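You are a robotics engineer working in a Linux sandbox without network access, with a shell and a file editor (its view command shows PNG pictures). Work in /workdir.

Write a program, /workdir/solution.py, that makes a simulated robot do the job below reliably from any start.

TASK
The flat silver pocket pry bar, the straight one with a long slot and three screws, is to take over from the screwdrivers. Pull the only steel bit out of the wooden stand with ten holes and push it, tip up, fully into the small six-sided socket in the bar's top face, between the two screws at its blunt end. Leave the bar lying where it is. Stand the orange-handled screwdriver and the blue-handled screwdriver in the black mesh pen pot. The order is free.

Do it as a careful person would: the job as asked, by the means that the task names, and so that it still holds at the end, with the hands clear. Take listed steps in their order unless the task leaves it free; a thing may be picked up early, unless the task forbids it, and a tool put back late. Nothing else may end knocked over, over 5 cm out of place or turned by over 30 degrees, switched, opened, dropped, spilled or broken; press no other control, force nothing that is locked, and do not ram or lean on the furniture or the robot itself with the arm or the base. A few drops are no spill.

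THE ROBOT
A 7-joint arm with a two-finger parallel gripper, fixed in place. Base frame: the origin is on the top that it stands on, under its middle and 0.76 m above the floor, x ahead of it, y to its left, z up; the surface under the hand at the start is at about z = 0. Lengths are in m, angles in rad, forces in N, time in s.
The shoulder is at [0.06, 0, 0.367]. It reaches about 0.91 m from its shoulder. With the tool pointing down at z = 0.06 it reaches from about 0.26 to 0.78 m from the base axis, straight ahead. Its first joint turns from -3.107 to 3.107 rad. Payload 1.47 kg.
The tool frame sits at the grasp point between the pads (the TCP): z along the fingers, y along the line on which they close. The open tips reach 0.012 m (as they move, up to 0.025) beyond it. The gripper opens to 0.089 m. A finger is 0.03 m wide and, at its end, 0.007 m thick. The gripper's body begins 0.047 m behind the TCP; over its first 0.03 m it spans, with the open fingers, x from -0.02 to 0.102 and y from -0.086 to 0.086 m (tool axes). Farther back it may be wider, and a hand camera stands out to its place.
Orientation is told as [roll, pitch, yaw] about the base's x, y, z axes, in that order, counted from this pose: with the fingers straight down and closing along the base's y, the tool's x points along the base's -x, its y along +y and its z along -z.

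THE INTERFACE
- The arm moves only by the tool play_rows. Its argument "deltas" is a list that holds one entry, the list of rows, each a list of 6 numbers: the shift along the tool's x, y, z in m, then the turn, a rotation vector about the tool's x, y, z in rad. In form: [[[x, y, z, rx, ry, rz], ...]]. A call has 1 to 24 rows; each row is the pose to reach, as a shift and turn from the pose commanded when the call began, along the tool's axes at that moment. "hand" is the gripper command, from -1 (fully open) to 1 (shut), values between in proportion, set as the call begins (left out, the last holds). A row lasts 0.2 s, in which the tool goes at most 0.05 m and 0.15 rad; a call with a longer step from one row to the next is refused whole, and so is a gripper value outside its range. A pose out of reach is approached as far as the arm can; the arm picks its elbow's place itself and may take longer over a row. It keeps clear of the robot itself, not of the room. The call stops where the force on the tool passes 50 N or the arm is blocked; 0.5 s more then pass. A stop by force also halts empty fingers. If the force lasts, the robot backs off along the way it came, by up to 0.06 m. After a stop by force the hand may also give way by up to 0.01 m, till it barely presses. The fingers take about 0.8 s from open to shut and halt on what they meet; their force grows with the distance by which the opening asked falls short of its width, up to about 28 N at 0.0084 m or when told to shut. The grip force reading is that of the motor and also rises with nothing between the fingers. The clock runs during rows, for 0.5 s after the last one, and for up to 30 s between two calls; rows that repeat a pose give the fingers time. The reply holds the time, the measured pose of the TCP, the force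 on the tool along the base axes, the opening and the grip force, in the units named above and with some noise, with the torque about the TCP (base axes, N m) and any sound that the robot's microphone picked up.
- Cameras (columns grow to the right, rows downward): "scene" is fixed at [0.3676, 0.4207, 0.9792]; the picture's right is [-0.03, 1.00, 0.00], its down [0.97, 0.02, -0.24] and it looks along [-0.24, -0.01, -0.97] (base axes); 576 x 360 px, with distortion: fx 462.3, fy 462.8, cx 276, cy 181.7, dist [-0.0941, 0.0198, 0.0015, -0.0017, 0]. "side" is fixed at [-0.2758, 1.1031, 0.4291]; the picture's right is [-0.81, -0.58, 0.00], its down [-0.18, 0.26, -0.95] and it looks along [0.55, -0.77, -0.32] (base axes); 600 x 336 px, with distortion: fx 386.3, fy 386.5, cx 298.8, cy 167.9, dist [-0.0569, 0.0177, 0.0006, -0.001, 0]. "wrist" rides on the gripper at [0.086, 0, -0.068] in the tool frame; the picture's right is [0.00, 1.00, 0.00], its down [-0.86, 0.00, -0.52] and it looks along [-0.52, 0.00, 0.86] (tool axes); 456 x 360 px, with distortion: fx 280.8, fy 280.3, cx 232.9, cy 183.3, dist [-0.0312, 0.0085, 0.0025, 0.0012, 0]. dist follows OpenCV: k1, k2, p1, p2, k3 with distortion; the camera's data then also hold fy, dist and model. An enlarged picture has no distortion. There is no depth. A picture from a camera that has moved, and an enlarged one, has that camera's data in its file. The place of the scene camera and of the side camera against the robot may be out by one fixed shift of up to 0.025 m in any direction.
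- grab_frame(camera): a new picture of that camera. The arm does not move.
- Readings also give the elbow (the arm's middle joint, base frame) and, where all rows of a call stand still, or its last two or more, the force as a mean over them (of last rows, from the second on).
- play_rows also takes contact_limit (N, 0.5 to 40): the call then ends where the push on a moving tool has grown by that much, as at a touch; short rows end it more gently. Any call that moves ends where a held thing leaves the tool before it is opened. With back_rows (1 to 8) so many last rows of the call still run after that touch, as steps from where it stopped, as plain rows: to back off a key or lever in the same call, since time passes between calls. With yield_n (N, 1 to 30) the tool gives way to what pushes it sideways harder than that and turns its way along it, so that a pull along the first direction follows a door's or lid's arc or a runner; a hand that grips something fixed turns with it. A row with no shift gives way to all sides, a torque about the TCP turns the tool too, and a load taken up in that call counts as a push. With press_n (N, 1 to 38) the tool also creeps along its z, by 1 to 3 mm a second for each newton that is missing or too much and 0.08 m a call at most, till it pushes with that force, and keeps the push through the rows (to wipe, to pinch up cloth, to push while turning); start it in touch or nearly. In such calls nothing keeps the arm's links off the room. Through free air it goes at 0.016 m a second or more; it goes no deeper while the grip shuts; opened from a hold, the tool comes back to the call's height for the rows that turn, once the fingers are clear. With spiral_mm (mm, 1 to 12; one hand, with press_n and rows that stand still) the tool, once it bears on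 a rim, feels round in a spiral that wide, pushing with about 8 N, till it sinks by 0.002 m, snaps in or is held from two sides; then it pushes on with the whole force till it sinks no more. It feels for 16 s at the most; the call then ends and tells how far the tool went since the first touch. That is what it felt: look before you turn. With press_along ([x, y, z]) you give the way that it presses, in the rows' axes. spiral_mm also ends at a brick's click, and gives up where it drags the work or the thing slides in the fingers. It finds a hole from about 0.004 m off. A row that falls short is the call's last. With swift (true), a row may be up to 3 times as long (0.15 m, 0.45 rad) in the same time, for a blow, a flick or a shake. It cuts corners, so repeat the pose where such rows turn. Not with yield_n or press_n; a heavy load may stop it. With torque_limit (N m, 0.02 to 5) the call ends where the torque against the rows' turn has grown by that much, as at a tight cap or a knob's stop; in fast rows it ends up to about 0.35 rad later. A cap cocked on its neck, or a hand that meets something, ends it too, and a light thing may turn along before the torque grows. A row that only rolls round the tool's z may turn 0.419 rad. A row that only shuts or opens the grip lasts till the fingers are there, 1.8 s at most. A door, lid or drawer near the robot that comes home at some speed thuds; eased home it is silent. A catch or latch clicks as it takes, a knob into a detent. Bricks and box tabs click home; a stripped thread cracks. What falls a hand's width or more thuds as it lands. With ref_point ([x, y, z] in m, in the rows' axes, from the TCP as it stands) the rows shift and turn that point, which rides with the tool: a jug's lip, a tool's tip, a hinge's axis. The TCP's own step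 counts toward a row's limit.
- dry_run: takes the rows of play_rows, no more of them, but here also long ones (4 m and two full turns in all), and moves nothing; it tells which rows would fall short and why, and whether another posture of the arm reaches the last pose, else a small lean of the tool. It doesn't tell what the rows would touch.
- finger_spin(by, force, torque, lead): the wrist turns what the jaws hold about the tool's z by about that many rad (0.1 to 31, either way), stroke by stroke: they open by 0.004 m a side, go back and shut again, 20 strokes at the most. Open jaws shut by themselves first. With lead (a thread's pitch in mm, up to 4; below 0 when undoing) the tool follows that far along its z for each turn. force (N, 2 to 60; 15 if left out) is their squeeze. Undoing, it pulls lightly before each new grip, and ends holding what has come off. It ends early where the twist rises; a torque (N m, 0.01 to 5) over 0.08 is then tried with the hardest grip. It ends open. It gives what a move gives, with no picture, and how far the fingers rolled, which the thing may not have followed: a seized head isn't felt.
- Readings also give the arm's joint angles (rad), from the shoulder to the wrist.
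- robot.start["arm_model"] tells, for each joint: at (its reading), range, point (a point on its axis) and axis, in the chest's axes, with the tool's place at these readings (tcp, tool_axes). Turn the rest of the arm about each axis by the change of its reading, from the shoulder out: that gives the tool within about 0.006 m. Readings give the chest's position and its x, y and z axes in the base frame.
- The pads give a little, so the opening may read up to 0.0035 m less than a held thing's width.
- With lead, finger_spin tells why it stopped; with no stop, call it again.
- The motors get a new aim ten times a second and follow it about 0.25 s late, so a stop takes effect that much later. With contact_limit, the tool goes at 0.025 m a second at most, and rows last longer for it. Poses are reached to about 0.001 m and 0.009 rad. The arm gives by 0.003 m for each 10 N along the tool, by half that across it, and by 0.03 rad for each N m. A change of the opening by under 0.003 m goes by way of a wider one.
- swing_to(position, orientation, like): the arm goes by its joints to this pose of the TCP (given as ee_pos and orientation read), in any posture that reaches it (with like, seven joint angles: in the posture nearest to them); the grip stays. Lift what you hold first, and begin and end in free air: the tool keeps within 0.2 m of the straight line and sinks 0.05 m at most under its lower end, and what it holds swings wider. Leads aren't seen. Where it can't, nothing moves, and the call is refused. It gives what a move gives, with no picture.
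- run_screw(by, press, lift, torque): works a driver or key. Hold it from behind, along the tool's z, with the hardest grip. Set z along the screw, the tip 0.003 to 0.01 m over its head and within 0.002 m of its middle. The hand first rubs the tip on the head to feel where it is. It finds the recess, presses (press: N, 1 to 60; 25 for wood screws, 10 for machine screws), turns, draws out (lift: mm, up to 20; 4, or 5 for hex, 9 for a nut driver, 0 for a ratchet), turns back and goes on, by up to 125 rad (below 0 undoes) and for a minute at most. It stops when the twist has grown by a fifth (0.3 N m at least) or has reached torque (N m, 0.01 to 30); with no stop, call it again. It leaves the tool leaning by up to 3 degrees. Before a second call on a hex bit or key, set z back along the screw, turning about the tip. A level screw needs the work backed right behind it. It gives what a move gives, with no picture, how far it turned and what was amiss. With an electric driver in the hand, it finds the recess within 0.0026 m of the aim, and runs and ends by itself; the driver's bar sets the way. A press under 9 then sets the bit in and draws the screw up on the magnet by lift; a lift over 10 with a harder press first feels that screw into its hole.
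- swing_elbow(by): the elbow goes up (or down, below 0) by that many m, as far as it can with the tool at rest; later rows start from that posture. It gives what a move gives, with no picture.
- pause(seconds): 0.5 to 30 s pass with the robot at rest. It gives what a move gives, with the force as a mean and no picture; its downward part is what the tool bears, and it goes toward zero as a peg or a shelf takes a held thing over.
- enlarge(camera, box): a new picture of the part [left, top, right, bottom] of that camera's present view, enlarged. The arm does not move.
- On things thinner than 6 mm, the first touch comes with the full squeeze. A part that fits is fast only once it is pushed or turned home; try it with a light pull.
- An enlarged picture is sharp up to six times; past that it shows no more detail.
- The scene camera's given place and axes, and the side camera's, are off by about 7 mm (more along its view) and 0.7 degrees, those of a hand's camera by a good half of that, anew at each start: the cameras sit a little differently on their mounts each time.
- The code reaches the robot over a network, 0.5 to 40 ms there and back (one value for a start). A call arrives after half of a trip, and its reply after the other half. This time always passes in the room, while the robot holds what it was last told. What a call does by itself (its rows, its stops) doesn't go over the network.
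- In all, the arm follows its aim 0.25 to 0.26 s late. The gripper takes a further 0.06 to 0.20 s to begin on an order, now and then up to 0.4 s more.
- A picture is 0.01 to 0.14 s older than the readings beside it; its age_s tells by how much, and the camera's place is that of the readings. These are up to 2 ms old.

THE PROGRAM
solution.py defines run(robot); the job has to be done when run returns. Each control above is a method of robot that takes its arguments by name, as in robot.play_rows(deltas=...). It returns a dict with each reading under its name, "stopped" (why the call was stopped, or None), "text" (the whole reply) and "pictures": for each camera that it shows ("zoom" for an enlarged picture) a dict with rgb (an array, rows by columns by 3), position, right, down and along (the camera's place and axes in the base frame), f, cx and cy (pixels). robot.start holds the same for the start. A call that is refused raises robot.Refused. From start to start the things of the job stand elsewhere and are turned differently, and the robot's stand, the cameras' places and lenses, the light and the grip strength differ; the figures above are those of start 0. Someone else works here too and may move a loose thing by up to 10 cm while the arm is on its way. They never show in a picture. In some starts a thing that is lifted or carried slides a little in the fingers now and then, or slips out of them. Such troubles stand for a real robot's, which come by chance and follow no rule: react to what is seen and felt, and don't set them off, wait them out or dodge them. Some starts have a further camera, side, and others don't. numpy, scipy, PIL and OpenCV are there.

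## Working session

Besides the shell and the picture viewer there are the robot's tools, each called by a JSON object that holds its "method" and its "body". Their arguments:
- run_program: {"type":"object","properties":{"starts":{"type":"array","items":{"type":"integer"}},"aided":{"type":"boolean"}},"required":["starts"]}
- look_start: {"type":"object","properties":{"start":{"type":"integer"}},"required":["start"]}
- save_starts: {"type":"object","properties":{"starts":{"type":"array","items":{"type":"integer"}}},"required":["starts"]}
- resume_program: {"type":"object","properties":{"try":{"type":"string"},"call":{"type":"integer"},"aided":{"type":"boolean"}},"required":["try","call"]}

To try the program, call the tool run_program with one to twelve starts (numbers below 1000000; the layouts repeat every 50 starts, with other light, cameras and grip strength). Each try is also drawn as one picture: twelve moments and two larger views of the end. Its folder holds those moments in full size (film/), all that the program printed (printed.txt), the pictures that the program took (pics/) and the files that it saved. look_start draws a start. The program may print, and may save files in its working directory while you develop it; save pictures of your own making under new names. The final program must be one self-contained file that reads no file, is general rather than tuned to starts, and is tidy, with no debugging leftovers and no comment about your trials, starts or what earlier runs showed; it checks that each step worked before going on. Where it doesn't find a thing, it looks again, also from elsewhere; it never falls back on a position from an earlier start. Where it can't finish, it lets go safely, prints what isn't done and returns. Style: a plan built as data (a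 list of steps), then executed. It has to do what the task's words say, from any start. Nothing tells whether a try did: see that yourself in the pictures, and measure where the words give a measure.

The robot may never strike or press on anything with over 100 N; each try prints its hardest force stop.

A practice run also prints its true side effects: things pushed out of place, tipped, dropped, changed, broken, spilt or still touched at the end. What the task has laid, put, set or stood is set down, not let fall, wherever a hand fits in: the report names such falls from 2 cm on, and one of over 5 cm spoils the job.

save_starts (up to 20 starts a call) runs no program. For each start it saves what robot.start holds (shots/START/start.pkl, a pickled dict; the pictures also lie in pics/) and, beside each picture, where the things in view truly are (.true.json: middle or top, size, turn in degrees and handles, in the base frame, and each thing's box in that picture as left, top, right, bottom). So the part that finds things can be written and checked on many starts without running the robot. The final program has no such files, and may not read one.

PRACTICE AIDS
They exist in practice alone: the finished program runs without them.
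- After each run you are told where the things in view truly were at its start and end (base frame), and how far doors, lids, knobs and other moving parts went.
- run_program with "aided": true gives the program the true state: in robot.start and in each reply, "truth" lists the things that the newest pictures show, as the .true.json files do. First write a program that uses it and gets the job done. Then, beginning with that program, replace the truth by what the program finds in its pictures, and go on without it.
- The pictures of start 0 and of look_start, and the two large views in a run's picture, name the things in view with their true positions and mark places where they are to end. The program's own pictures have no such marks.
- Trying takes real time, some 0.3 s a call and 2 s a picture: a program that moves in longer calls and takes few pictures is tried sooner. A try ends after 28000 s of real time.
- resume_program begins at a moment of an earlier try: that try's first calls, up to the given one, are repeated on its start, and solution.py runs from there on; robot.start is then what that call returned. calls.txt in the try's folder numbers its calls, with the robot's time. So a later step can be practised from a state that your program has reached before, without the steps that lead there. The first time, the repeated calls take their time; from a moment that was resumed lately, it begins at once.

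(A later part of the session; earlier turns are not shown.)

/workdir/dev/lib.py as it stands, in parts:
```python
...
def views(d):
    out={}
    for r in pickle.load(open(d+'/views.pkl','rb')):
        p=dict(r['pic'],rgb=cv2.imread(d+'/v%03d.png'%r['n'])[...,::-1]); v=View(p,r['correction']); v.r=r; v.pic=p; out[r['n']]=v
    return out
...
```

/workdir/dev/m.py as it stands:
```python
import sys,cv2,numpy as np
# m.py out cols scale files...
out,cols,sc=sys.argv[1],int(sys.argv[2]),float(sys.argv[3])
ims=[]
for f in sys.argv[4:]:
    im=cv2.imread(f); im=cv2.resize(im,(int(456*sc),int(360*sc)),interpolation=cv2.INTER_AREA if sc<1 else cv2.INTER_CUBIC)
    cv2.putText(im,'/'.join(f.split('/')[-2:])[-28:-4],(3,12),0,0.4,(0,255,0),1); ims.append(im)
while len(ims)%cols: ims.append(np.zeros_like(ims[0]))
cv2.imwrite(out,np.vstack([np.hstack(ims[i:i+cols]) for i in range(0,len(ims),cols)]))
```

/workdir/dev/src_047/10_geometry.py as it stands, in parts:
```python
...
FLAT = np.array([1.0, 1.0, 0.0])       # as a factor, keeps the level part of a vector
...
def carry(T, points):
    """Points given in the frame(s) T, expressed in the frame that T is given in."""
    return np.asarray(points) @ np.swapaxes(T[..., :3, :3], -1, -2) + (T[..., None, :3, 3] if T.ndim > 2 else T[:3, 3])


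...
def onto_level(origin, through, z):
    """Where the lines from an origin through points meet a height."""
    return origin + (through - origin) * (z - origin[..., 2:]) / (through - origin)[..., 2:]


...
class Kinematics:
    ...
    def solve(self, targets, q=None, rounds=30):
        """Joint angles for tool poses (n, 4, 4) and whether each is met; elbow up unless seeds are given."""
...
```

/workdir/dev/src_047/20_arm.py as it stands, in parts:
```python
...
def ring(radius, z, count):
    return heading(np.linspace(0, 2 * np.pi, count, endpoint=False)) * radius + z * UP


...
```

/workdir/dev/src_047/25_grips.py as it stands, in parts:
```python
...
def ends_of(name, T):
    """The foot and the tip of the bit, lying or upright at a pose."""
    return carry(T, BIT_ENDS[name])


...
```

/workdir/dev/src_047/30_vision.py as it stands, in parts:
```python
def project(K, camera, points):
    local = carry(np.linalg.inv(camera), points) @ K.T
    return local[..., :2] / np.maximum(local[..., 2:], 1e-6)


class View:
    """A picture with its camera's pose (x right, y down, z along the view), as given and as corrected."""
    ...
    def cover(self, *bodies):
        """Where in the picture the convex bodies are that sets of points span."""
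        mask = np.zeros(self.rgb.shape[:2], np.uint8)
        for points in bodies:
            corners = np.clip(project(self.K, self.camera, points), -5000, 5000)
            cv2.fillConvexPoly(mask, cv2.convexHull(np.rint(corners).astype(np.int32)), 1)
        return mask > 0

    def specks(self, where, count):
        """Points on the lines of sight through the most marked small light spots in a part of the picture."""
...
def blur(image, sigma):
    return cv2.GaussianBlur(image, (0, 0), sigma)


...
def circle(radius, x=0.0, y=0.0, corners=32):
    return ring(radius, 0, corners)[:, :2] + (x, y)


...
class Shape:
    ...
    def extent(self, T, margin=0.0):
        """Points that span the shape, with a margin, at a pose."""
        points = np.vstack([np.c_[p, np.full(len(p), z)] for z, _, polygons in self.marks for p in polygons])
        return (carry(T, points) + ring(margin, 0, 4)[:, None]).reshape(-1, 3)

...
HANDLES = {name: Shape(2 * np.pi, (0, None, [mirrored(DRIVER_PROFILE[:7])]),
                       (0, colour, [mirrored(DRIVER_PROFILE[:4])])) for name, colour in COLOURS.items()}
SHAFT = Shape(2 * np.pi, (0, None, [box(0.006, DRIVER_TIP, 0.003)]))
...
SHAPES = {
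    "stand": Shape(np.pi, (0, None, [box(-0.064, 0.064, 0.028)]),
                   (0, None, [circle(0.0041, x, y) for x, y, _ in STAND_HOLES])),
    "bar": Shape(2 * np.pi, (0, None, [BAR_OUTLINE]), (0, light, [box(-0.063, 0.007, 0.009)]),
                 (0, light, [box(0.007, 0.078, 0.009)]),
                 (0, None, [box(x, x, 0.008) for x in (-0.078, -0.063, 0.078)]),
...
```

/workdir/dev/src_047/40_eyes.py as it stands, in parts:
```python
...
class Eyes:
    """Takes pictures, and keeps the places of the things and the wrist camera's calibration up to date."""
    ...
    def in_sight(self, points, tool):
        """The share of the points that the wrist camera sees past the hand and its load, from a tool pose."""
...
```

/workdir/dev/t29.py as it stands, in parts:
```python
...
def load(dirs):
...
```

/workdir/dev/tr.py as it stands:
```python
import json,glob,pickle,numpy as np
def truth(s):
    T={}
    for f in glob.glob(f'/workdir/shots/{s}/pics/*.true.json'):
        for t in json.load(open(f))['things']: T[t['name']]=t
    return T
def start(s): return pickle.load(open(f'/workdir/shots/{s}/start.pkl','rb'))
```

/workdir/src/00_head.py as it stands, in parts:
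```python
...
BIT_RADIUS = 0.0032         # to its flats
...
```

```bash
cd /workdir && sed -n '612,624p' runs/048_start131/log.txt | cut -c1-200; grep -n "SNAG\|RES \|held bit\|heard" runs/048_start131/log.txt | cut -c1-150 | awk -F: '$1>1276' | grep -v "loose 0.[23]" | head -40; grep -h "in pot" runs/0[34]*/log.txt | sed 's/.*\[\(.*\)\].*/\1/' | grep -v "'" | awk 'NF==2{m=($1<$2)?$1:$2; s=$1+$2; if (m<0.36) printf "%.2f/%.2f ", m, s}'
```

```text
 737s #109    play_rows {'hand': 1.0} t=657.3 [249.2, 613.3, 34.7] w=6.1 F [-0.11, -0.1, 1.08] 
 737s #109    play_rows {} t=658.4 [249.1, 613.2, 34.7] w=6.1 F [0.6, 0.29, 2.11] 
 738s #109    pause {} t=659.4 [249.1, 613.2, 34.7] w=6.1 F [0.36, 0.48, 2.35] 
 739s #110 S STAR wrist 110 r=0.007 p=0.0001 | 0.48 [249.4, 612.7, 25.0] -120.9
 739s #110 S FOOT wrist 110 r=0.0012 p=0.0001 | 0.02 [250.0, 610.8, -0.0] 58.9
 739s #110 held bit 0.48 0.02 [0.4, 0.5, 9.7] [0.4, 0.5, 34.7] phase -0.2
 740s #110    play_rows {} t=661.0 [249.0, 612.5, 45.9] w=6.1 F [-0.1, -0.3, 0.5] 
 741s #110    pause {} t=663.1 [248.9, 612.6, 45.9] w=6.1 F [0.01, 0.2, -0.16] 
 742s #110    play_rows {} t=664.6 [249.5, 612.9, 79.7] w=0.0 F [0.6, 0.7, -0.2] 
 742s #110 SNAG the upright bit slipped in the fingers
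 743s #110    pause {} t=665.6 [249.4, 612.8, 80.2] w=0.0 F [-0.19, -0.08, 0.06] 
 743s #110    play_rows {'hand': 0.7303370786516854} t=667.1 [249.4, 612.8, 80.1] w=11.8 F [-0.01, -0.07, -0.17] 
 744s #110    play_rows {} t=668.6 [249.4, 613.3, 109.5] w=11.8 F [-0.2, -0.1, -0.4] 
1334:1202s #211 RES loose 0.43 lying bit [274.9, 66.5, 3.2] 179 true None None None
1405:1243s #221 SNAG the bit is not to be seen
1422:1259s #224 RES seated 0.23 [1.3, 2.5, 0.0] None
1435:1274s #227 RES seated 0.26 [-0.1, -1.8, 0.0] None
1578:1382s #258 RES loose 0.71 upright bit [250.5, 612.7, 12.5] 24 true None None None
1602:1398s #261 RES loose 0.77 upright bit [249.7, 613.2, 12.5] 25 true None None None
1612:1404s #262 RES loose 0.66 upright bit [250.5, 612.7, 12.5] 24 true None None None
1625:1413s #264 held bit 0.54 0.02 [0.1, -0.3, 9.5] [0.1, -0.3, 34.5] phase -1.1
1634:1420s #265 held bit 0.64 0.57 [-0.3, 0.1, 9.5] [0.0, 0.3, 34.5] phase -0.4
1640:1423s #265 RES touch [-2.5, 0.3, 0.4] cos 1.0
1642:1427s #265 RES glide [0.7, 0.3, -0.9] [-0.  0.  0.] 1
1644:1430s #265 RES glide [2.2, -0.0, -1.9] [ 0.1 -0.  -0. ] 2
1646:1432s #265 RES glide [2.8, -0.2, -3.5] [ 0.1 -0.  -0. ] 2
1648:1435s #265 RES glide [3.0, 0.1, -6.4] [ 0.1 -0.  -0. ] 2
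1650:1436s #265 RES glide [4.5, -0.4, -6.5] [-0.  0.  0.] 12
1653:1439s #265 RES glide [-4.8, 0.0, -6.5] [-0.  0.  0.] 1
1659:1444s #265 RES pull 1.34 [-0.7, 0.3, 2.1]
1675:1457s #268 RES seated 0.80 [-0.2, 0.0, -0.0] None
1688:1467s #271 RES seated 0.76 [-0.2, 0.0, -0.0] None
-0.00/0.15 -0.00/0.16 -0.00/0.15 -0.00/0.16 -0.00/0.15 0.00/0.16 -0.00/0.16 0.00/0.16 -0.00/0.15 -0.00/0.16 -0.00/0.15 -0.00/0.16 -0.00/0.15 -0.00/0.16 -0.00/0.15 -0.00/0.16 -0.00/0.16 -0.00/0.16 -0.01/0.15 -0.00/0.16 -0.00/0.16 -0.00/0.16 -0.00/0.16 -0.00/0.16 -0.00/0.16 -0.00/0.16 -0.00/0.16 -0.00/0.16 -0.00/0.16 -0.00/0.16 -0.00/0.15 -0.00/0.16 -0.00/0.15 -0.00/0.16 -0.01/0.15 -0.00/0.16 -0.01/0.15 -0.00/0.16 -0.00/0.16 -0.00/0.16 -0.00/0.16 -0.00/0.16 -0.00/0.15 -0.00/0.16 -0.00/0.15 -0.00/0.16 -0.00/0.15 -0.00/0.15 -0.00/0.16 -0.00/0.15 -0.00/0.16 -0.00/0.15 -0.00/0.16 -0.00/0.15 -0.00/0.16 -0.00/0.15 -0.00/0.16 -0.00/0.15 -0.00/0.16 -0.00/0.15 -0.00/0.16 -0.00/0.15 -0.00/0.16 -0.00/0.15 -0.00/0.16 -0.00/0.15 -0.00/0.16 -0.00/0.15 -0.00/0.16 -0.00/0.15 -0.00/0.16 -0.00/0.15 -0.00/0.16 -0.00/0.15 -0.00/0.16 -0.00/0.15 -0.00/0.16 -0.00/0.15 -0.00/0.16 -0.00/0.15 -0.00/0.16 -0.00/0.15 -0.00/0.16 -0.00/0.15 -0.00/0.16 -0.00/0.15 -0.00/0.16 -0.00/0.15 -0.00/0.16 -0.00/0.16 -0.00/0.16 -0.00/0.15 -0.00/0.15 -0.00/0.16 -0.00/0.15 -0.00/0.16 -0.00/0.15 -0.00/0.16 -0.00/0.15 -0.00/0.16 -0.00/0.15 -0.00/0.16 -0.00/0.15 -0.00/0.16 -0.01/0.15 -0.00/0.16 -0.01/0.15 -0.00/0.16 -0.00/0.15 -0.00/0.16 -0.00/0.15 -0.00/0.16 -0.00/0.15 -0.00/0.16 -0.00/0.15 -0.00/0.16 -0.01/0.15 -0.01/0.15 -0.00/0.16 -0.01/0.15 -0.00/0.16 -0.01/0.15 -0.00/0.16 -0.01/0.15 -0.00/0.16 -0.00/0.15 0.00/0.16 -0.00/0.15 0.00/0.16 -0.00/0.15 -0.00/0.16 -0.00/0.16 0.01/0.18 0.01/0.18 -0.00/0.15 -0.00/0.16 -0.00/0.16 -0.00/0.15 -0.00/0.16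 -0.00/0.15 -0.00/0.16 -0.01/0.02 -0.01/0.02 -0.01/0.15 -0.01/0.02 -0.01/0.02 -0.00/0.16 -0.01/0.15 -0.00/0.16 0.00/0.02 -0.01/0.02 -0.01/0.02 -0.01/0.02 -0.00/0.16 -0.01/0.02 -0.00/0.16 -0.00/0.16 -0.00/0.16 -0.00/0.16 -0.01/0.02 -0.00/0.16 -0.00/0.16 -0.00/0.16 -0.00/0.16 -0.01/0.02 -0.01/0.02 -0.01/0.02 -0.01/0.02 -0.01/0.02 0.00/0.02 -0.01/0.02 0.00/0.02 -0.01/0.02 -0.01/0.02 -0.01/0.02 -0.00/0.16 -0.01/0.02 -0.00/0.16 0.00/0.02 -0.01/0.04 -0.00/0.03 -0.01/0.02 -0.01/0.02 -0.01/0.02 -0.01/0.02 -0.01/0.02 -0.01/0.02 -0.01/0.15 -0.01/0.02 -0.00/0.16 -0.01/0.15 -0.00/0.16 -0.01/0.02 -0.01/0.02 -0.01/0.15 -0.01/0.02 0.00/0.02 0.08/0.20 -0.00/0.16 0.08/0.20 -0.00/0.16 -0.01/0.02 -0.01/0.02 -0.01/0.02 -0.00/0.16 -0.01/0.02 0.00/0.02 -0.00/0.16 -0.00/0.16 -0.00/0.16 0.00/0.02 -0.01/0.02 -0.01/0.15 0.00/0.02 -0.01/0.02 -0.00/0.16 -0.01/0.15 -0.00/0.16 -0.01/0.11 -0.00/0.36 0.01/0.06 0.00/0.00 -0.00/0.04 0.00/0.01 -0.00/0.15 -0.00/0.15 -0.00/0.15 -0.00/0.16 -0.00/0.15 -0.00/0.16 -0.00/0.15 -0.00/0.15 -0.00/0.16 -0.00/0.15 -0.00/0.16 0.00/0.11 0.00/0.01 -0.00/0.03 0.33/1.09 -0.00/0.01 -0.00/0.01 0.00/0.00 0.01/0.22 0.00/0.18 0.02/0.07 0.02/0.04 0.32/1.08 0.00/0.00 0.31/1.08 0.00/0.00 0.00/0.00 0.30/1.06 0.00/0.00 0.00/0.00 0.31/1.07 0.00/0.00 0.31/1.07 0.28/1.04 -0.00/0.01 0.00/0.01 -0.00/0.04 0.00/0.01 0.01/0.02 0.33/1.06 0.31/1.06 0.31/1.06 0.00/0.00 0.00/0.00 0.00/0.17 0.22/0.86 -0.00/0.01 0.00/0.00 
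```

```bash
cd /workdir && sed -n '655,668p' runs/048_start131/log.txt | cut -c1-170; sed -n '1560,1578p' runs/048_start131/log.txt | cut -c1-170; grep -n "def specks" -A26 src/30_vision.py; cd runs/048_start131 && python ../../dev/m.py ../../dev/v.png 2 1.2 v121.png v125.png v136.png v257.png
```

```text
 773s #119    pause {} t=695.8 [51.6, 402.7, 124.0] w=18.1 F [-0.27, -0.31, -0.29] 
 774s #120 S STAR wrist 120 r=0.0015 p=0.00012 | 0.16 [72.0, 351.4, 35.0] 53.1
 775s #120    swing_to {} t=697.7 [120.6, 537.6, 139.5] w=18.1 F [0.2, -0.4, -0.5] 
 776s #120    swing_to {} t=699.1 [213.6, 625.7, 156.6] w=18.1 F [0.9, 0.5, 0.1] 
 776s #120    pause {} t=700.1 [213.5, 625.5, 156.7] w=18.1 F [-0.21, 0.1, 0.09] 
 777s #121 speck 2.03 (203, 294)
 777s #121 speck 1.26 (206, 268)
 777s #121 speck 1.15 (200, 236)
 780s #122 S LYING_BIT wrist 122 r=0.018 p=0.0005 | 0.28 [110.1, 709.3, 3.2] 149.0 | 0.21 [139.3, 681.6, 3.2] -25.5
 780s #122 S LYING_BIT wrist 122 r=0.003 p=0.0004 | 0.27 [110.1, 709.4, 3.2] 149.0
 781s #122 S LYING_BIT wrist 122 r=0.003 p=0.0004 | 0.18 [108.7, 708.0, 3.2] -41.6
 781s #122 S STAR wrist 122 r=0.0015 p=0.00012 | 0.18 [118.7, 704.2, 25.0] -0.1
 781s #122 S STAR wrist 122 r=0.0015 p=0.00012 | 0.15 [135.4, 677.7, 25.0] 13.2
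 781s #122 S STAR wrist 122 r=0.0015 p=0.00012 | 0.15 [135.5, 677.7, 25.0] 13.1
1372s #256 S LYING_BIT wrist 256 r=0.003 p=0.0004 | 0.26 [354.0, 365.5, 3.2] -51.0
1373s #256 S LYING_BIT wrist 256 r=0.003 p=0.0004 | 0.27 [356.9, 361.9, 3.2] 129.0
1373s #256 S STAR wrist 256 r=0.0015 p=0.00012 | 0.13 [350.3, 359.7, 25.0] 38.8
1373s #256 S STAR wrist 256 r=0.0015 p=0.00012 | 0.14 [347.0, 363.6, 25.0] 3.3
1373s #256 S STAR wrist 256 r=0.0015 p=0.00012 | 0.13 [342.2, 370.3, 25.0] 35.2
1373s #256 RES loose 0.27 lying bit [356.9, 361.9, 3.2] 129 true None None None
1375s #256    swing_to {} t=1236.0 [259.8, 621.4, 161.9] w=18.0 F [-0.1, 0.1, -0.5] 
1375s #256    swing_to {} t=1237.3 [269.4, 718.7, 155.9] w=18.0 F [0.2, 0.2, -0.5] 
1376s #256    pause {} t=1238.3 [269.3, 718.8, 156.4] w=18.0 F [-0.05, -0.09, -0.15] 
1378s #257 speck 4.16 (170, 271)
1378s #257 speck 1.67 (277, 241)
1378s #257 speck 1.06 (195, 279)
1381s #258 S LYING_BIT wrist 258 r=0.018 p=0.0005 | 0.33 [249.9, 612.4, 3.2] -81.5 | 0.26 [248.9, 619.9, 3.2] 97.1
1381s #258 S LYING_BIT wrist 258 r=0.003 p=0.0004 | 0.30 [249.9, 612.4, 3.2] -81.4
1382s #258 S LYING_BIT wrist 258 r=0.003 p=0.0004 | 0.24 [249.4, 613.8, 3.2] 99.6
1382s #258 S STAR wrist 258 r=0.0015 p=0.00012 | 0.71 [250.5, 612.7, 25.0] 24.2
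1382s #258 S STAR wrist 258 r=0.0015 p=0.00012 | 0.15 [249.0, 621.3, 25.0] 31.0
1382s #258 S STAR wrist 258 r=0.0015 p=0.00012 | 0.17 [259.0, 604.0, 25.0] 30.5
1382s #258 RES loose 0.71 upright bit [250.5, 612.7, 12.5] 24 true None None None
44:    def specks(self, where, count):
45-        """Points on the lines of sight through the most marked small light spots in a part of the picture."""
46-        shade, disc = blur(np.sqrt(self.rgb[..., 2]), 1), cv2.getStructuringElement(cv2.MORPH_ELLIPSE, (17, 17))
47-        around = cv2.dilate(cv2.erode(np.where(where, shade, shade.max()), disc) * where, disc)
48-        peaks, points = blur((shade - around) * where, 3), []
49-        while len(points) < count and peaks.max() > 0.9:
50-            pixel = cv2.minMaxLoc(peaks)[3]
51-            log('speck %.2f' % peaks.max(), pixel)  # dev
52-            points.append(carry(self.camera, np.linalg.solve(self.K, [*pixel, 1])))
53-            cv2.circle(peaks, pixel, 26, 0, -1)
54-        return points
55-
56-
57-def blur(image, sigma):
58-    return cv2.GaussianBlur(image, (0, 0), sigma)
59-
60-
61-def edge_field(rgb):
62-    """Edge directions as (cos, sin) of twice their angle: about 1 long on a clean edge of either polarity."""
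63-    shade = blur(np.sqrt(rgb + 6) / 4.5, 0.8)
64-    gx, gy = cv2.Sobel(shade, cv2.CV_32F, 1, 0) / 8, cv2.Sobel(shade, cv2.CV_32F, 0, 1) / 8
65-    energy = (gx * gx + gy * gy).mean(2)
66-    field = np.dstack([(gx * gx - gy * gy).mean(2), 2 * (gx * gy).mean(2)])
67-    return field / (0.5 * energy + 1.3 * blur(energy, 2.5) + 0.012 ** 2)[..., None]
68-
69-
70-def tint(hue, spread, saturation):
```

View /workdir/dev/v.png

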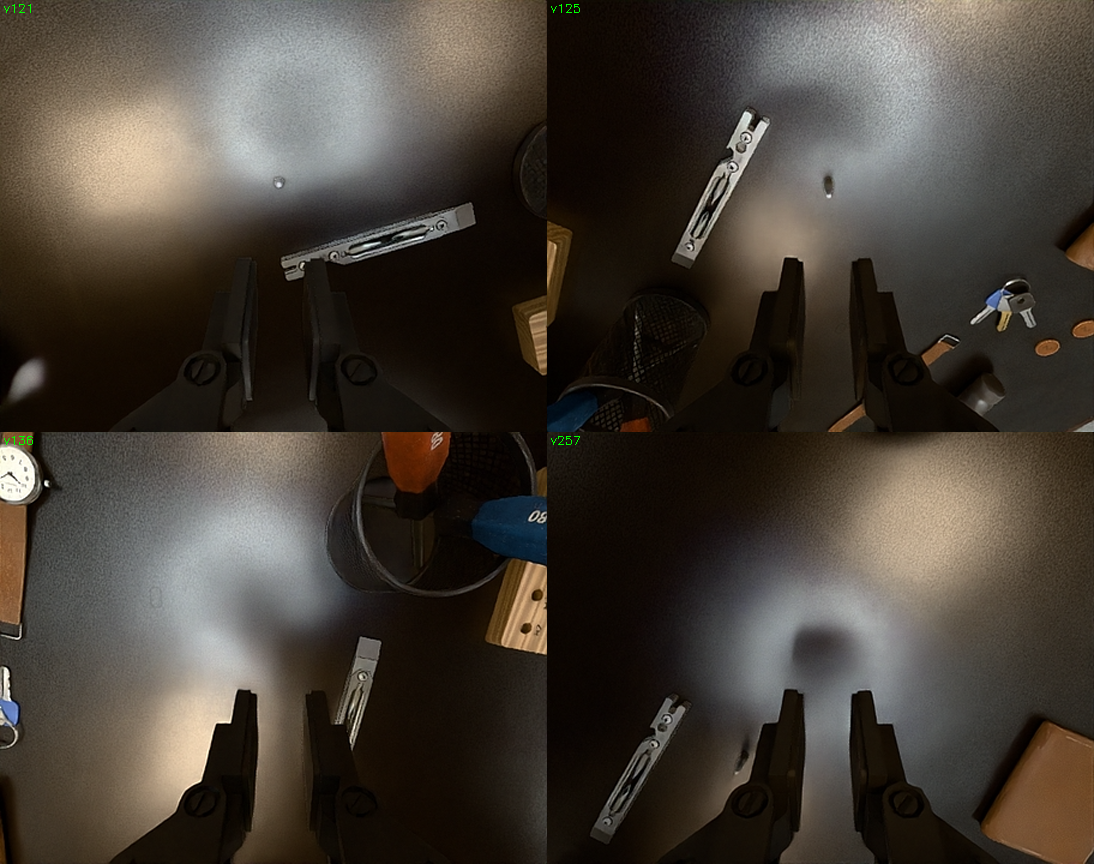

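```bash
cd /workdir && grep -l "specks" dev/t*.py; sed -n 1,44p src/30_vision.py; cat $(grep -l "specks" dev/t*.py | tail -1); cat dev/lib.py | head -40
```

```text
dev/t22.py


def project(K, camera, points):
    local = carry(np.linalg.inv(camera), points) @ K.T
    return local[..., :2] / np.maximum(local[..., 2:], 1e-6)


class View:
    """A picture with its camera's pose (x right, y down, z along the view), as given and as corrected."""

    def __init__(self, picture, correction=np.eye(4)):
        self.rgb = picture["rgb"].astype(np.float32)
        self.size = np.array(self.rgb.shape[1::-1])
        self.given = pose(picture["position"], np.c_[picture["right"], picture["down"], picture["along"]])
        self.camera = self.given @ correction
        self.K = np.array([[picture["f"], 0, picture["cx"]], [0, picture["f"], picture["cy"]], [0, 0, 1]])

    def flatten(self, plane, half, pitch):
        """The picture laid onto a frame's x-y plane, `half` cells to each side, and which cells it covers."""
        local = np.linalg.inv(self.camera) @ plane
        cells = np.array([[pitch, 0, -half * pitch], [0, pitch, -half * pitch], [0, 0, 1]])
        H, size = self.K @ local[:3, [0, 1, 3]] @ cells, (2 * half + 1,) * 2
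        shrink = pitch * self.K[0, 0] / np.linalg.norm(local[:3, 3])
        rgb = cv2.GaussianBlur(self.rgb, (0, 0), 0.4 * shrink) if shrink > 1.2 else self.rgb
        flags = cv2.WARP_INVERSE_MAP | cv2.INTER_LINEAR
        covered = cv2.warpPerspective(np.ones(rgb.shape[:2], np.float32), H, size, flags=flags)
        return cv2.warpPerspective(rgb, H, size, flags=flags, borderMode=cv2.BORDER_REPLICATE), covered

    def stands_out(self, colour, points, radius):
        """How much more of a colour there is within a radius of each point than farther out."""
        size = self.K[0, 0] * radius / np.linalg.norm(points - self.camera[:3, 3], axis=-1).mean()
        share = colour(self.rgb).astype(np.float32)
        cells = np.clip(project(self.K, self.camera, points), 0, self.size - 1).astype(int)
        return (blur(share, 0.5 * size) - blur(share, 3 * size))[cells[..., 1], cells[..., 0]]

    def cover(self, *bodies):
        """Where in the picture the convex bodies are that sets of points span."""
        mask = np.zeros(self.rgb.shape[:2], np.uint8)
        for points in bodies:
            corners = np.clip(project(self.K, self.camera, points), -5000, 5000)
            cv2.fillConvexPoly(mask, cv2.convexHull(np.rint(corners).astype(np.int32)), 1)
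        return mask > 0

    def specks(self, where, count):
from t20 import *
import lib
def log(*a): print(*a,end=' | ')
lib.log=log
for v in load():
    if v.wide and v.has:
        e=Eyes.__new__(Eyes); e.things=v.r['things']; e.shoot=lambda:v
        print(v.d,v.n,end=' '); P=e.specks(v.mid); print([int(1000*np.linalg.norm(p-v.t['centre'])) for p in P])
import glob,sys,os,time,pickle
sys.path.insert(0,'/workdir/dev')
from tr import *
for _f in sorted(glob.glob('/workdir/src/[0-9]*.py')): exec(compile(open(_f).read(),_f,'exec'))
NAMES={'stand':'bit stand','bar':'pocket pry bar','pot':'pen pot','orange':'cross screwdriver','blue':'flat screwdriver'}
def undist(p):
    K=np.array([[p['f'],0,p['cx']],[0,p['fy'],p['cy']],[0,0,1]]); K2=K.copy(); K2[1,1]=p['f']
    q=dict(p); q['rgb']=cv2.undistort(p['rgb'],K,p['dist'],None,K2); return q
def true_poses(T):
    out={}
    for n,k in NAMES.items():
        if k in T: out[n]=pose([*T[k]['centre'][:2],LEVELS[n]],turn(UP,np.radians(T[k]['yaw'])))
    if 'pry bar side socket' in T:
        s=T['pry bar side socket']; S=np.array(s['top']); a=np.radians(s['yaw']+92)
        out['bar']=pose([*(S-0.053*heading(a+np.radians(88)))[:2],BAR_TOP],turn(UP,a+np.radians(88)))
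        if 'stand' not in out: out['stand']=pose([*(S+turn(UP,a)@np.array([-0.123,-0.203,0]))[:2],STAND_TOP],turn(UP,a+np.pi/2))
    return out
def views(d):
    out={}
    for r in pickle.load(open(d+'/views.pkl','rb')):
        p=dict(r['pic'],rgb=cv2.imread(d+'/v%03d.png'%r['n'])[...,::-1]); v=View(p,r['correction']); v.r=r; v.pic=p; out[r['n']]=v
    return out
def mm(v,k=1): return np.round(np.asarray(v)*1000,k).tolist()
```

```bash
cd /workdir && cat > dev/t42.py <<'EOF'
from lib import *
import lib
S=[]
for d in sorted(glob.glob('runs/0*')):
    if not os.path.exists(d+'/views.pkl'): continue
    try: R=pickle.load(open(d+'/views.pkl','rb'))
    except Exception: continue
    for i,r in enumerate(R):
        if r.get('caller')!='specks': continue
        nxt=next((q for q in R[i:] if {'lying bit','upright bit'}&set(q['things'])),None)
        if nxt is None: continue
        name=({'lying bit','upright bit'}&set(nxt['things'])).pop()
        mid=ends_of(name,nxt['things'][name]).mean(0)
        p=dict(r['pic'],rgb=cv2.imread(d+'/v%03d.png'%r['n'])[...,::-1]); v=View(p,r['correction'])
        uv=project(v.K,v.camera,mid)
        centre=onto_level(v.camera[:3,3],carry(v.camera,np.array([0,-0.12,1.])),0.0)
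        if np.all((uv>8)&(uv<v.size-8)) and np.linalg.norm((mid-centre)[:2])<0.15 and mid[2]<0.014:
            S.append(dict(d=d,n=r['n'],pic=p,r=r,mid=mid,name=name,centre=centre,uv=uv))
print(len(S),len({s['d'] for s in S}))
pickle.dump(S,open('dev/specks.pkl','wb'))
tiles=[]
for s in S:
    im=np.pad(s['pic']['rgb'][...,::-1],((40,40),(40,40),(0,0))); u,v=s['uv'].astype(int)
    t=cv2.resize(im[v:v+80,u:u+80],None,fx=1.25,fy=1.25); cv2.putText(t,str(len(tiles)),(2,10),0,0.4,(0,255,0)); tiles.append(t)
while len(tiles)%12: tiles.append(np.zeros_like(tiles[0]))
cv2.imwrite('dev/v.png',np.vstack([np.hstack(tiles[i:i+12]) for i in range(0,len(tiles),12)]))
EOF
python dev/t42.py
```

```text
37 20
```

View /workdir/dev/v.png

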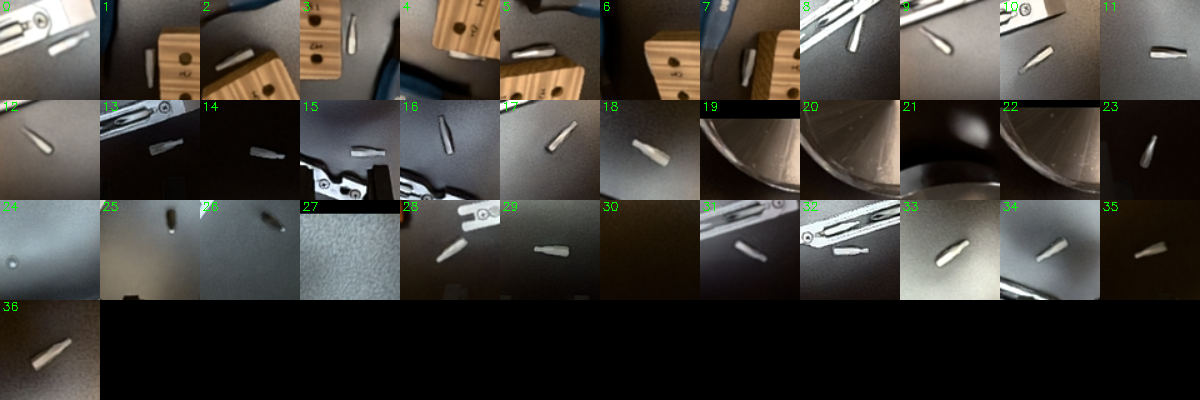

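```bash
cd /workdir && cat > dev/t43.py <<'EOF'
from lib import *
import lib, types
def log(*a): pass
lib.log=log
S=pickle.load(open('dev/specks.pkl','rb'))
for s in S:
    if s['d'].endswith('048_start131'): s['mid']=np.array([0.2500,0.6127,0.0125])
def new(self, where, count, w=1.0):
    shade, disc = blur(np.sqrt(self.rgb[..., 2]), 1), cv2.getStructuringElement(cv2.MORPH_ELLIPSE, (17, 17))
    peaks, points = 0, []
    for sign,k in ((shade,1), (shade.max() - shade,w)):
        around = cv2.dilate(cv2.erode(np.where(where, sign, sign.max()), disc) * where, disc)
        peaks = peaks + k*blur((sign - around) * where, 3)
    while len(points) < count and peaks.max() > 0.6:
        pixel = cv2.minMaxLoc(peaks)[3]
        points.append((carry(self.camera, np.linalg.solve(self.K, [*pixel, 1])),peaks.max()))
        cv2.circle(peaks, pixel, 26, 0, -1)
    return points
for i,s in enumerate(S):
    v=View(s['pic'],s['r']['correction']); e=Eyes.__new__(Eyes); e.things=s['r']['things']
    e.lenses={'wrist':v}; e.mount=np.linalg.inv(s['r']['tool'])@v.given; e.corrections={'wrist':s['r']['correction']}
    e.arm=types.SimpleNamespace(opening=0.018); e.planner=types.SimpleNamespace(load=np.zeros((0,4)))
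    parts=[]
    for name, T in e.things.items():
        shapes = [HANDLES[name], SHAFT] if name in HANDLES else [SHAPES[name]] if name in SHAPES else []
        parts += [np.vstack([top, top * FLAT]) for top in (shape.extent(T, 0.003) for shape in shapes)]
    table = v.cover(s['centre'] + ring(0.16, 0, 16)) & ~v.cover(*parts)
    out=[]
    for w,filt in ((0,0),(0,1),(0.5,1),(1,1)):
        P=[(onto_level(v.camera[:3,3],p,BIT_RADIUS),k) for p,k in new(v,table,12,w)]
        if filt: P=[(p,k) for p,k in P if e.in_sight(p[None],s['r']['tool'])]
        hit=[(j,k) for j,(p,k) in enumerate(P) if np.linalg.norm((p-s['mid'])[:2])<0.016]
        out.append('%d:%.1f/%d'%(*hit[0],sum(k>0.9 for _,k in P)) if hit else '-/%d'%sum(k>0.9 for _,k in P))
    print(i,s['d'][5:],s['n'],s['name'][:3],*out,sep='\t')
EOF
python dev/t43.py
```

```text
0	026_start0	35	lyi	0:3.5/2	0:3.5/1	0:3.9/2	0:4.3/2
1	026_start12	32	lyi	0:3.6/3	0:3.6/1	0:3.9/1	0:4.4/2
2	026_start12	40	lyi	0:4.4/4	0:4.4/2	1:2.2/2	1:4.1/2
3	026_start12	69	lyi	1:2.2/9	1:2.2/7	3:2.5/10	4:2.9/10
4	026_start12	79	lyi	-/5	-/5	-/6	7:0.9/7
5	026_start12	105	lyi	0:6.5/10	0:6.5/7	0:7.2/9	0:8.0/10
6	026_start12	113	lyi	-/2	-/1	-/1	-/2
7	026_start12	116	lyi	0:4.7/12	0:4.7/8	0:5.8/8	8:1.8/9
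8	026_start9	30	lyi	0:3.8/6	0:3.8/2	0:4.0/2	0:4.2/4
9	027_start10	32	lyi	0:2.1/5	0:2.1/1	0:2.5/1	0:3.0/1
10	027_start3	29	lyi	0:3.2/7	0:3.2/1	0:3.4/1	0:3.8/2
11	027_start3	45	lyi	1:2.1/4	0:2.1/1	0:2.9/2	0:4.6/3
12	028_start10	31	lyi	0:2.5/2	0:2.5/1	0:2.7/1	0:2.9/2
13	028_start13	29	lyi	0:4.4/3	0:4.4/1	0:4.5/3	0:4.5/6
14	028_start13	45	lyi	0:5.8/2	0:5.8/1	0:5.8/1	0:5.8/2
15	028_start13	59	lyi	-/4	-/1	-/1	-/3
16	028_start13	73	lyi	0:1.8/1	0:1.8/1	0:2.5/3	0:3.4/8
17	028_start3	29	lyi	0:2.4/6	0:2.4/1	0:2.6/1	0:3.0/1
18	032_start17	67	lyi	0:3.3/2	0:3.3/1	0:3.3/6	0:3.4/7
19	033_start20	123	lyi	1:4.0/12	0:4.0/8	1:4.0/9	2:4.0/11
20	033_start20	142	lyi	-/12	-/12	-/12	-/12
21	033_start20	146	lyi	-/8	-/8	-/12	-/12
22	033_start20	481	lyi	0:3.5/6	0:3.5/5	0:3.6/8	2:3.6/7
23	034_start20	34	lyi	0:6.0/2	0:6.0/1	0:6.1/1	0:6.1/1
24	035_start29	49	upr	-/5	-/1	-/6	-/6
25	035_start29	53	upr	-/4	-/2	-/4	-/6
26	035_start29	62	upr	-/3	-/0	-/1	-/1
27	035_start29	66	upr	-/0	-/0	0:0.6/0	1:0.8/0
28	038_start14	34	lyi	0:4.6/5	0:4.6/1	0:4.6/1	0:4.7/3
29	039_start61	34	lyi	0:3.4/7	0:3.4/1	0:3.5/3	0:3.5/4
30	046_start125	34	lyi	-/6	-/2	-/2	-/3
31	046_start126	34	lyi	0:3.6/4	0:3.6/1	0:3.7/1	0:3.7/1
32	048_start131	35	lyi	-/7	-/1	-/1	-/2
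33	048_start161	74	lyi	0:2.4/3	0:2.4/1	0:2.8/4	0:3.1/5
34	048_start162	35	lyi	0:2.9/4	0:2.9/1	0:3.1/1	0:3.2/1
35	048_start163	34	lyi	0:5.5/1	0:5.5/1	0:5.5/1	0:5.5/2
36	048_start163	51	lyi	0:3.8/4	0:3.8/2	0:3.9/7	0:4.0/9
```

```bash
cd /workdir && python - <<'EOF'
import re
s=open('dev/t42.py').read()
a=s.index("        nxt=next"); b=s.index("        p=dict(r['pic']")
s=s[:a]+'''        L=[(int(m[0]),float(m[1]),m[2],np.array(eval(m[3]))/1000) for m in __import__('re').findall(r'#(\\d+) RES loose (\\S+) (\\w+ bit) (\\[.*?\\])',open(d+'/log.txt').read())]
        nxt=next((q for q in L if q[0]>=r['n'] and q[1]>0.58),None)
        if nxt is None: continue
        name,mid=nxt[2],nxt[3]
'''+s[b:]
open('dev/t42.py','w').write(s)
s=open('dev/t43.py').read().replace("    if s['d'].endswith('048_start131'): s['mid']=np.array([0.2500,0.6127,0.0125])","    pass")
open('dev/t43.py','w').write(s)
EOF
python dev/t42.py; python dev/t43.py
```

```text
64 22
0	026_start0	35	lyi	0:3.5/2	0:3.5/1	0:3.9/2	0:4.3/2
1	026_start12	32	lyi	0:3.6/3	0:3.6/1	0:3.9/1	0:4.4/2
2	026_start12	40	lyi	0:4.4/4	0:4.4/2	0:5.1/2	0:6.0/2
3	026_start12	69	lyi	1:2.2/9	1:2.2/7	3:2.5/10	4:2.9/10
4	026_start12	79	lyi	-/5	-/5	-/6	7:0.9/7
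5	026_start12	105	lyi	0:6.5/10	0:6.5/7	0:7.2/9	0:8.0/10
6	026_start12	113	lyi	-/2	-/1	-/1	-/2
7	026_start12	116	lyi	0:4.7/12	0:4.7/8	0:5.8/8	0:7.3/9
8	026_start12	137	lyi	0:2.2/9	0:2.2/7	2:2.8/9	3:3.6/10
9	026_start12	145	lyi	2:2.4/9	2:2.4/7	2:2.9/7	3:3.4/9
10	026_start12	169	lyi	0:4.3/5	0:4.3/3	0:5.1/4	0:6.0/4
11	026_start12	187	lyi	0:1.9/1	0:1.9/1	0:2.4/1	0:3.2/2
12	026_start12	279	lyi	6:1.5/11	4:1.5/6	3:1.9/6	3:2.3/5
13	026_start12	287	lyi	-/7	-/3	6:0.8/6	-/8
14	026_start12	313	lyi	0:4.5/5	0:4.5/4	0:5.5/6	0:6.5/6
15	026_start9	30	lyi	0:3.8/6	0:3.8/2	0:4.0/2	0:4.2/4
16	027_start10	32	lyi	0:2.1/5	0:2.1/1	0:2.5/1	0:3.0/1
17	027_start3	29	lyi	0:3.2/7	0:3.2/1	0:3.4/1	0:3.8/2
18	027_start3	45	lyi	1:2.1/4	0:2.1/1	0:2.9/2	0:4.6/3
19	028_start10	31	lyi	0:2.5/2	0:2.5/1	0:2.7/1	0:2.9/2
20	028_start13	29	lyi	0:4.4/3	0:4.4/1	0:4.5/3	0:4.5/6
21	028_start13	45	lyi	0:5.8/2	0:5.8/1	0:5.8/1	0:5.8/2
22	028_start13	59	lyi	0:3.1/4	0:3.1/1	0:3.3/1	0:3.6/3
23	028_start13	73	lyi	0:1.8/1	0:1.8/1	0:2.5/3	0:3.4/8
24	028_start3	29	lyi	0:2.4/6	0:2.4/1	0:2.6/1	0:3.0/1
25	032_start17	67	lyi	0:3.3/2	0:3.3/1	0:3.3/6	0:3.4/7
26	033_start20	58	lyi	0:5.4/7	0:5.4/5	0:5.4/6	1:5.4/6
27	033_start20	68	lyi	0:6.6/10	0:6.6/9	0:6.6/10	0:6.7/11
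28	033_start20	97	lyi	0:5.7/12	0:5.7/10	0:5.7/10	0:5.7/10
29	033_start20	113	lyi	1:3.0/12	1:3.0/11	2:3.1/12	4:3.2/11
30	033_start20	170	lyi	6:1.7/12	5:1.7/9	6:2.1/9	6:2.5/9
31	033_start20	178	lyi	0:6.1/12	0:6.1/8	0:6.1/8	0:6.1/11
32	033_start20	201	lyi	1:2.7/9	0:2.7/7	0:3.0/10	0:3.3/9
33	033_start20	217	lyi	0:6.4/12	0:6.4/10	0:6.8/9	0:7.3/8
34	033_start20	374	lyi	0:7.2/5	0:7.2/5	0:7.2/10	0:7.2/9
35	033_start20	413	lyi	0:5.7/7	0:5.7/6	0:5.7/9	0:5.7/10
36	033_start20	473	lyi	1:1.5/8	1:1.5/6	0:3.2/7	0:6.2/8
37	033_start21	30	upr	1:3.8/8	1:3.8/4	1:3.9/4	1:4.0/5
38	034_start20	34	lyi	0:6.0/2	0:6.0/1	0:6.1/1	0:6.1/1
39	035_start29	49	upr	6:0.8/5	1:0.8/1	5:1.1/6	5:1.6/6
40	035_start29	53	upr	5:0.7/4	2:0.7/2	0:2.4/4	0:4.8/6
41	035_start29	62	upr	-/3	-/0	0:1.5/1	0:2.9/1
42	035_start29	67	upr	-/6	-/3	-/3	-/4
43	035_start29	75	upr	2:4.3/12	2:4.3/10	2:4.4/12	1:4.6/12
44	035_start4	37	lyi	0:5.1/2	0:5.1/1	0:5.1/1	0:5.1/1
45	038_start14	34	lyi	0:4.6/5	0:4.6/1	0:4.6/1	0:4.7/3
46	038_start14	62	upr	2:1.3/4	0:1.3/1	0:1.4/3	1:1.6/3
47	039_start61	34	lyi	0:3.4/7	0:3.4/1	0:3.5/3	0:3.5/4
48	046_start125	34	lyi	-/6	-/2	-/2	-/3
49	046_start126	34	lyi	0:3.6/4	0:3.6/1	0:3.7/1	0:3.7/1
50	048_start131	35	lyi	0:3.5/7	0:3.5/1	0:4.2/1	0:5.1/2
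51	048_start131	121	upr	3:0.9/4	0:0.9/1	0:1.2/1	0:1.6/1
52	048_start131	125	upr	2:0.8/2	0:0.8/0	0:1.9/1	0:3.7/3
53	048_start131	128	upr	-/4	-/1	1:1.0/2	0:2.0/3
54	048_start131	136	upr	4:0.9/4	-/0	-/0	-/1
55	048_start131	142	upr	-/2	-/2	2:1.2/5	1:2.3/8
56	048_start131	243	upr	4:0.9/6	0:0.9/1	0:1.2/1	0:1.4/2
57	048_start131	247	upr	2:0.8/2	0:0.8/0	0:1.6/1	0:3.2/3
58	048_start131	250	upr	-/3	-/0	1:0.8/1	0:1.6/2
59	048_start131	257	upr	0:4.2/5	-/0	-/1	-/3
60	048_start161	74	lyi	0:2.4/3	0:2.4/1	0:2.8/4	0:3.1/5
61	048_start162	35	lyi	0:2.9/4	0:2.9/1	0:3.1/1	0:3.2/1
62	048_start163	34	lyi	0:5.5/1	0:5.5/1	0:5.5/1	0:5.5/2
63	048_start163	51	lyi	0:3.8/4	0:3.8/2	0:3.9/7	0:4.0/9
```

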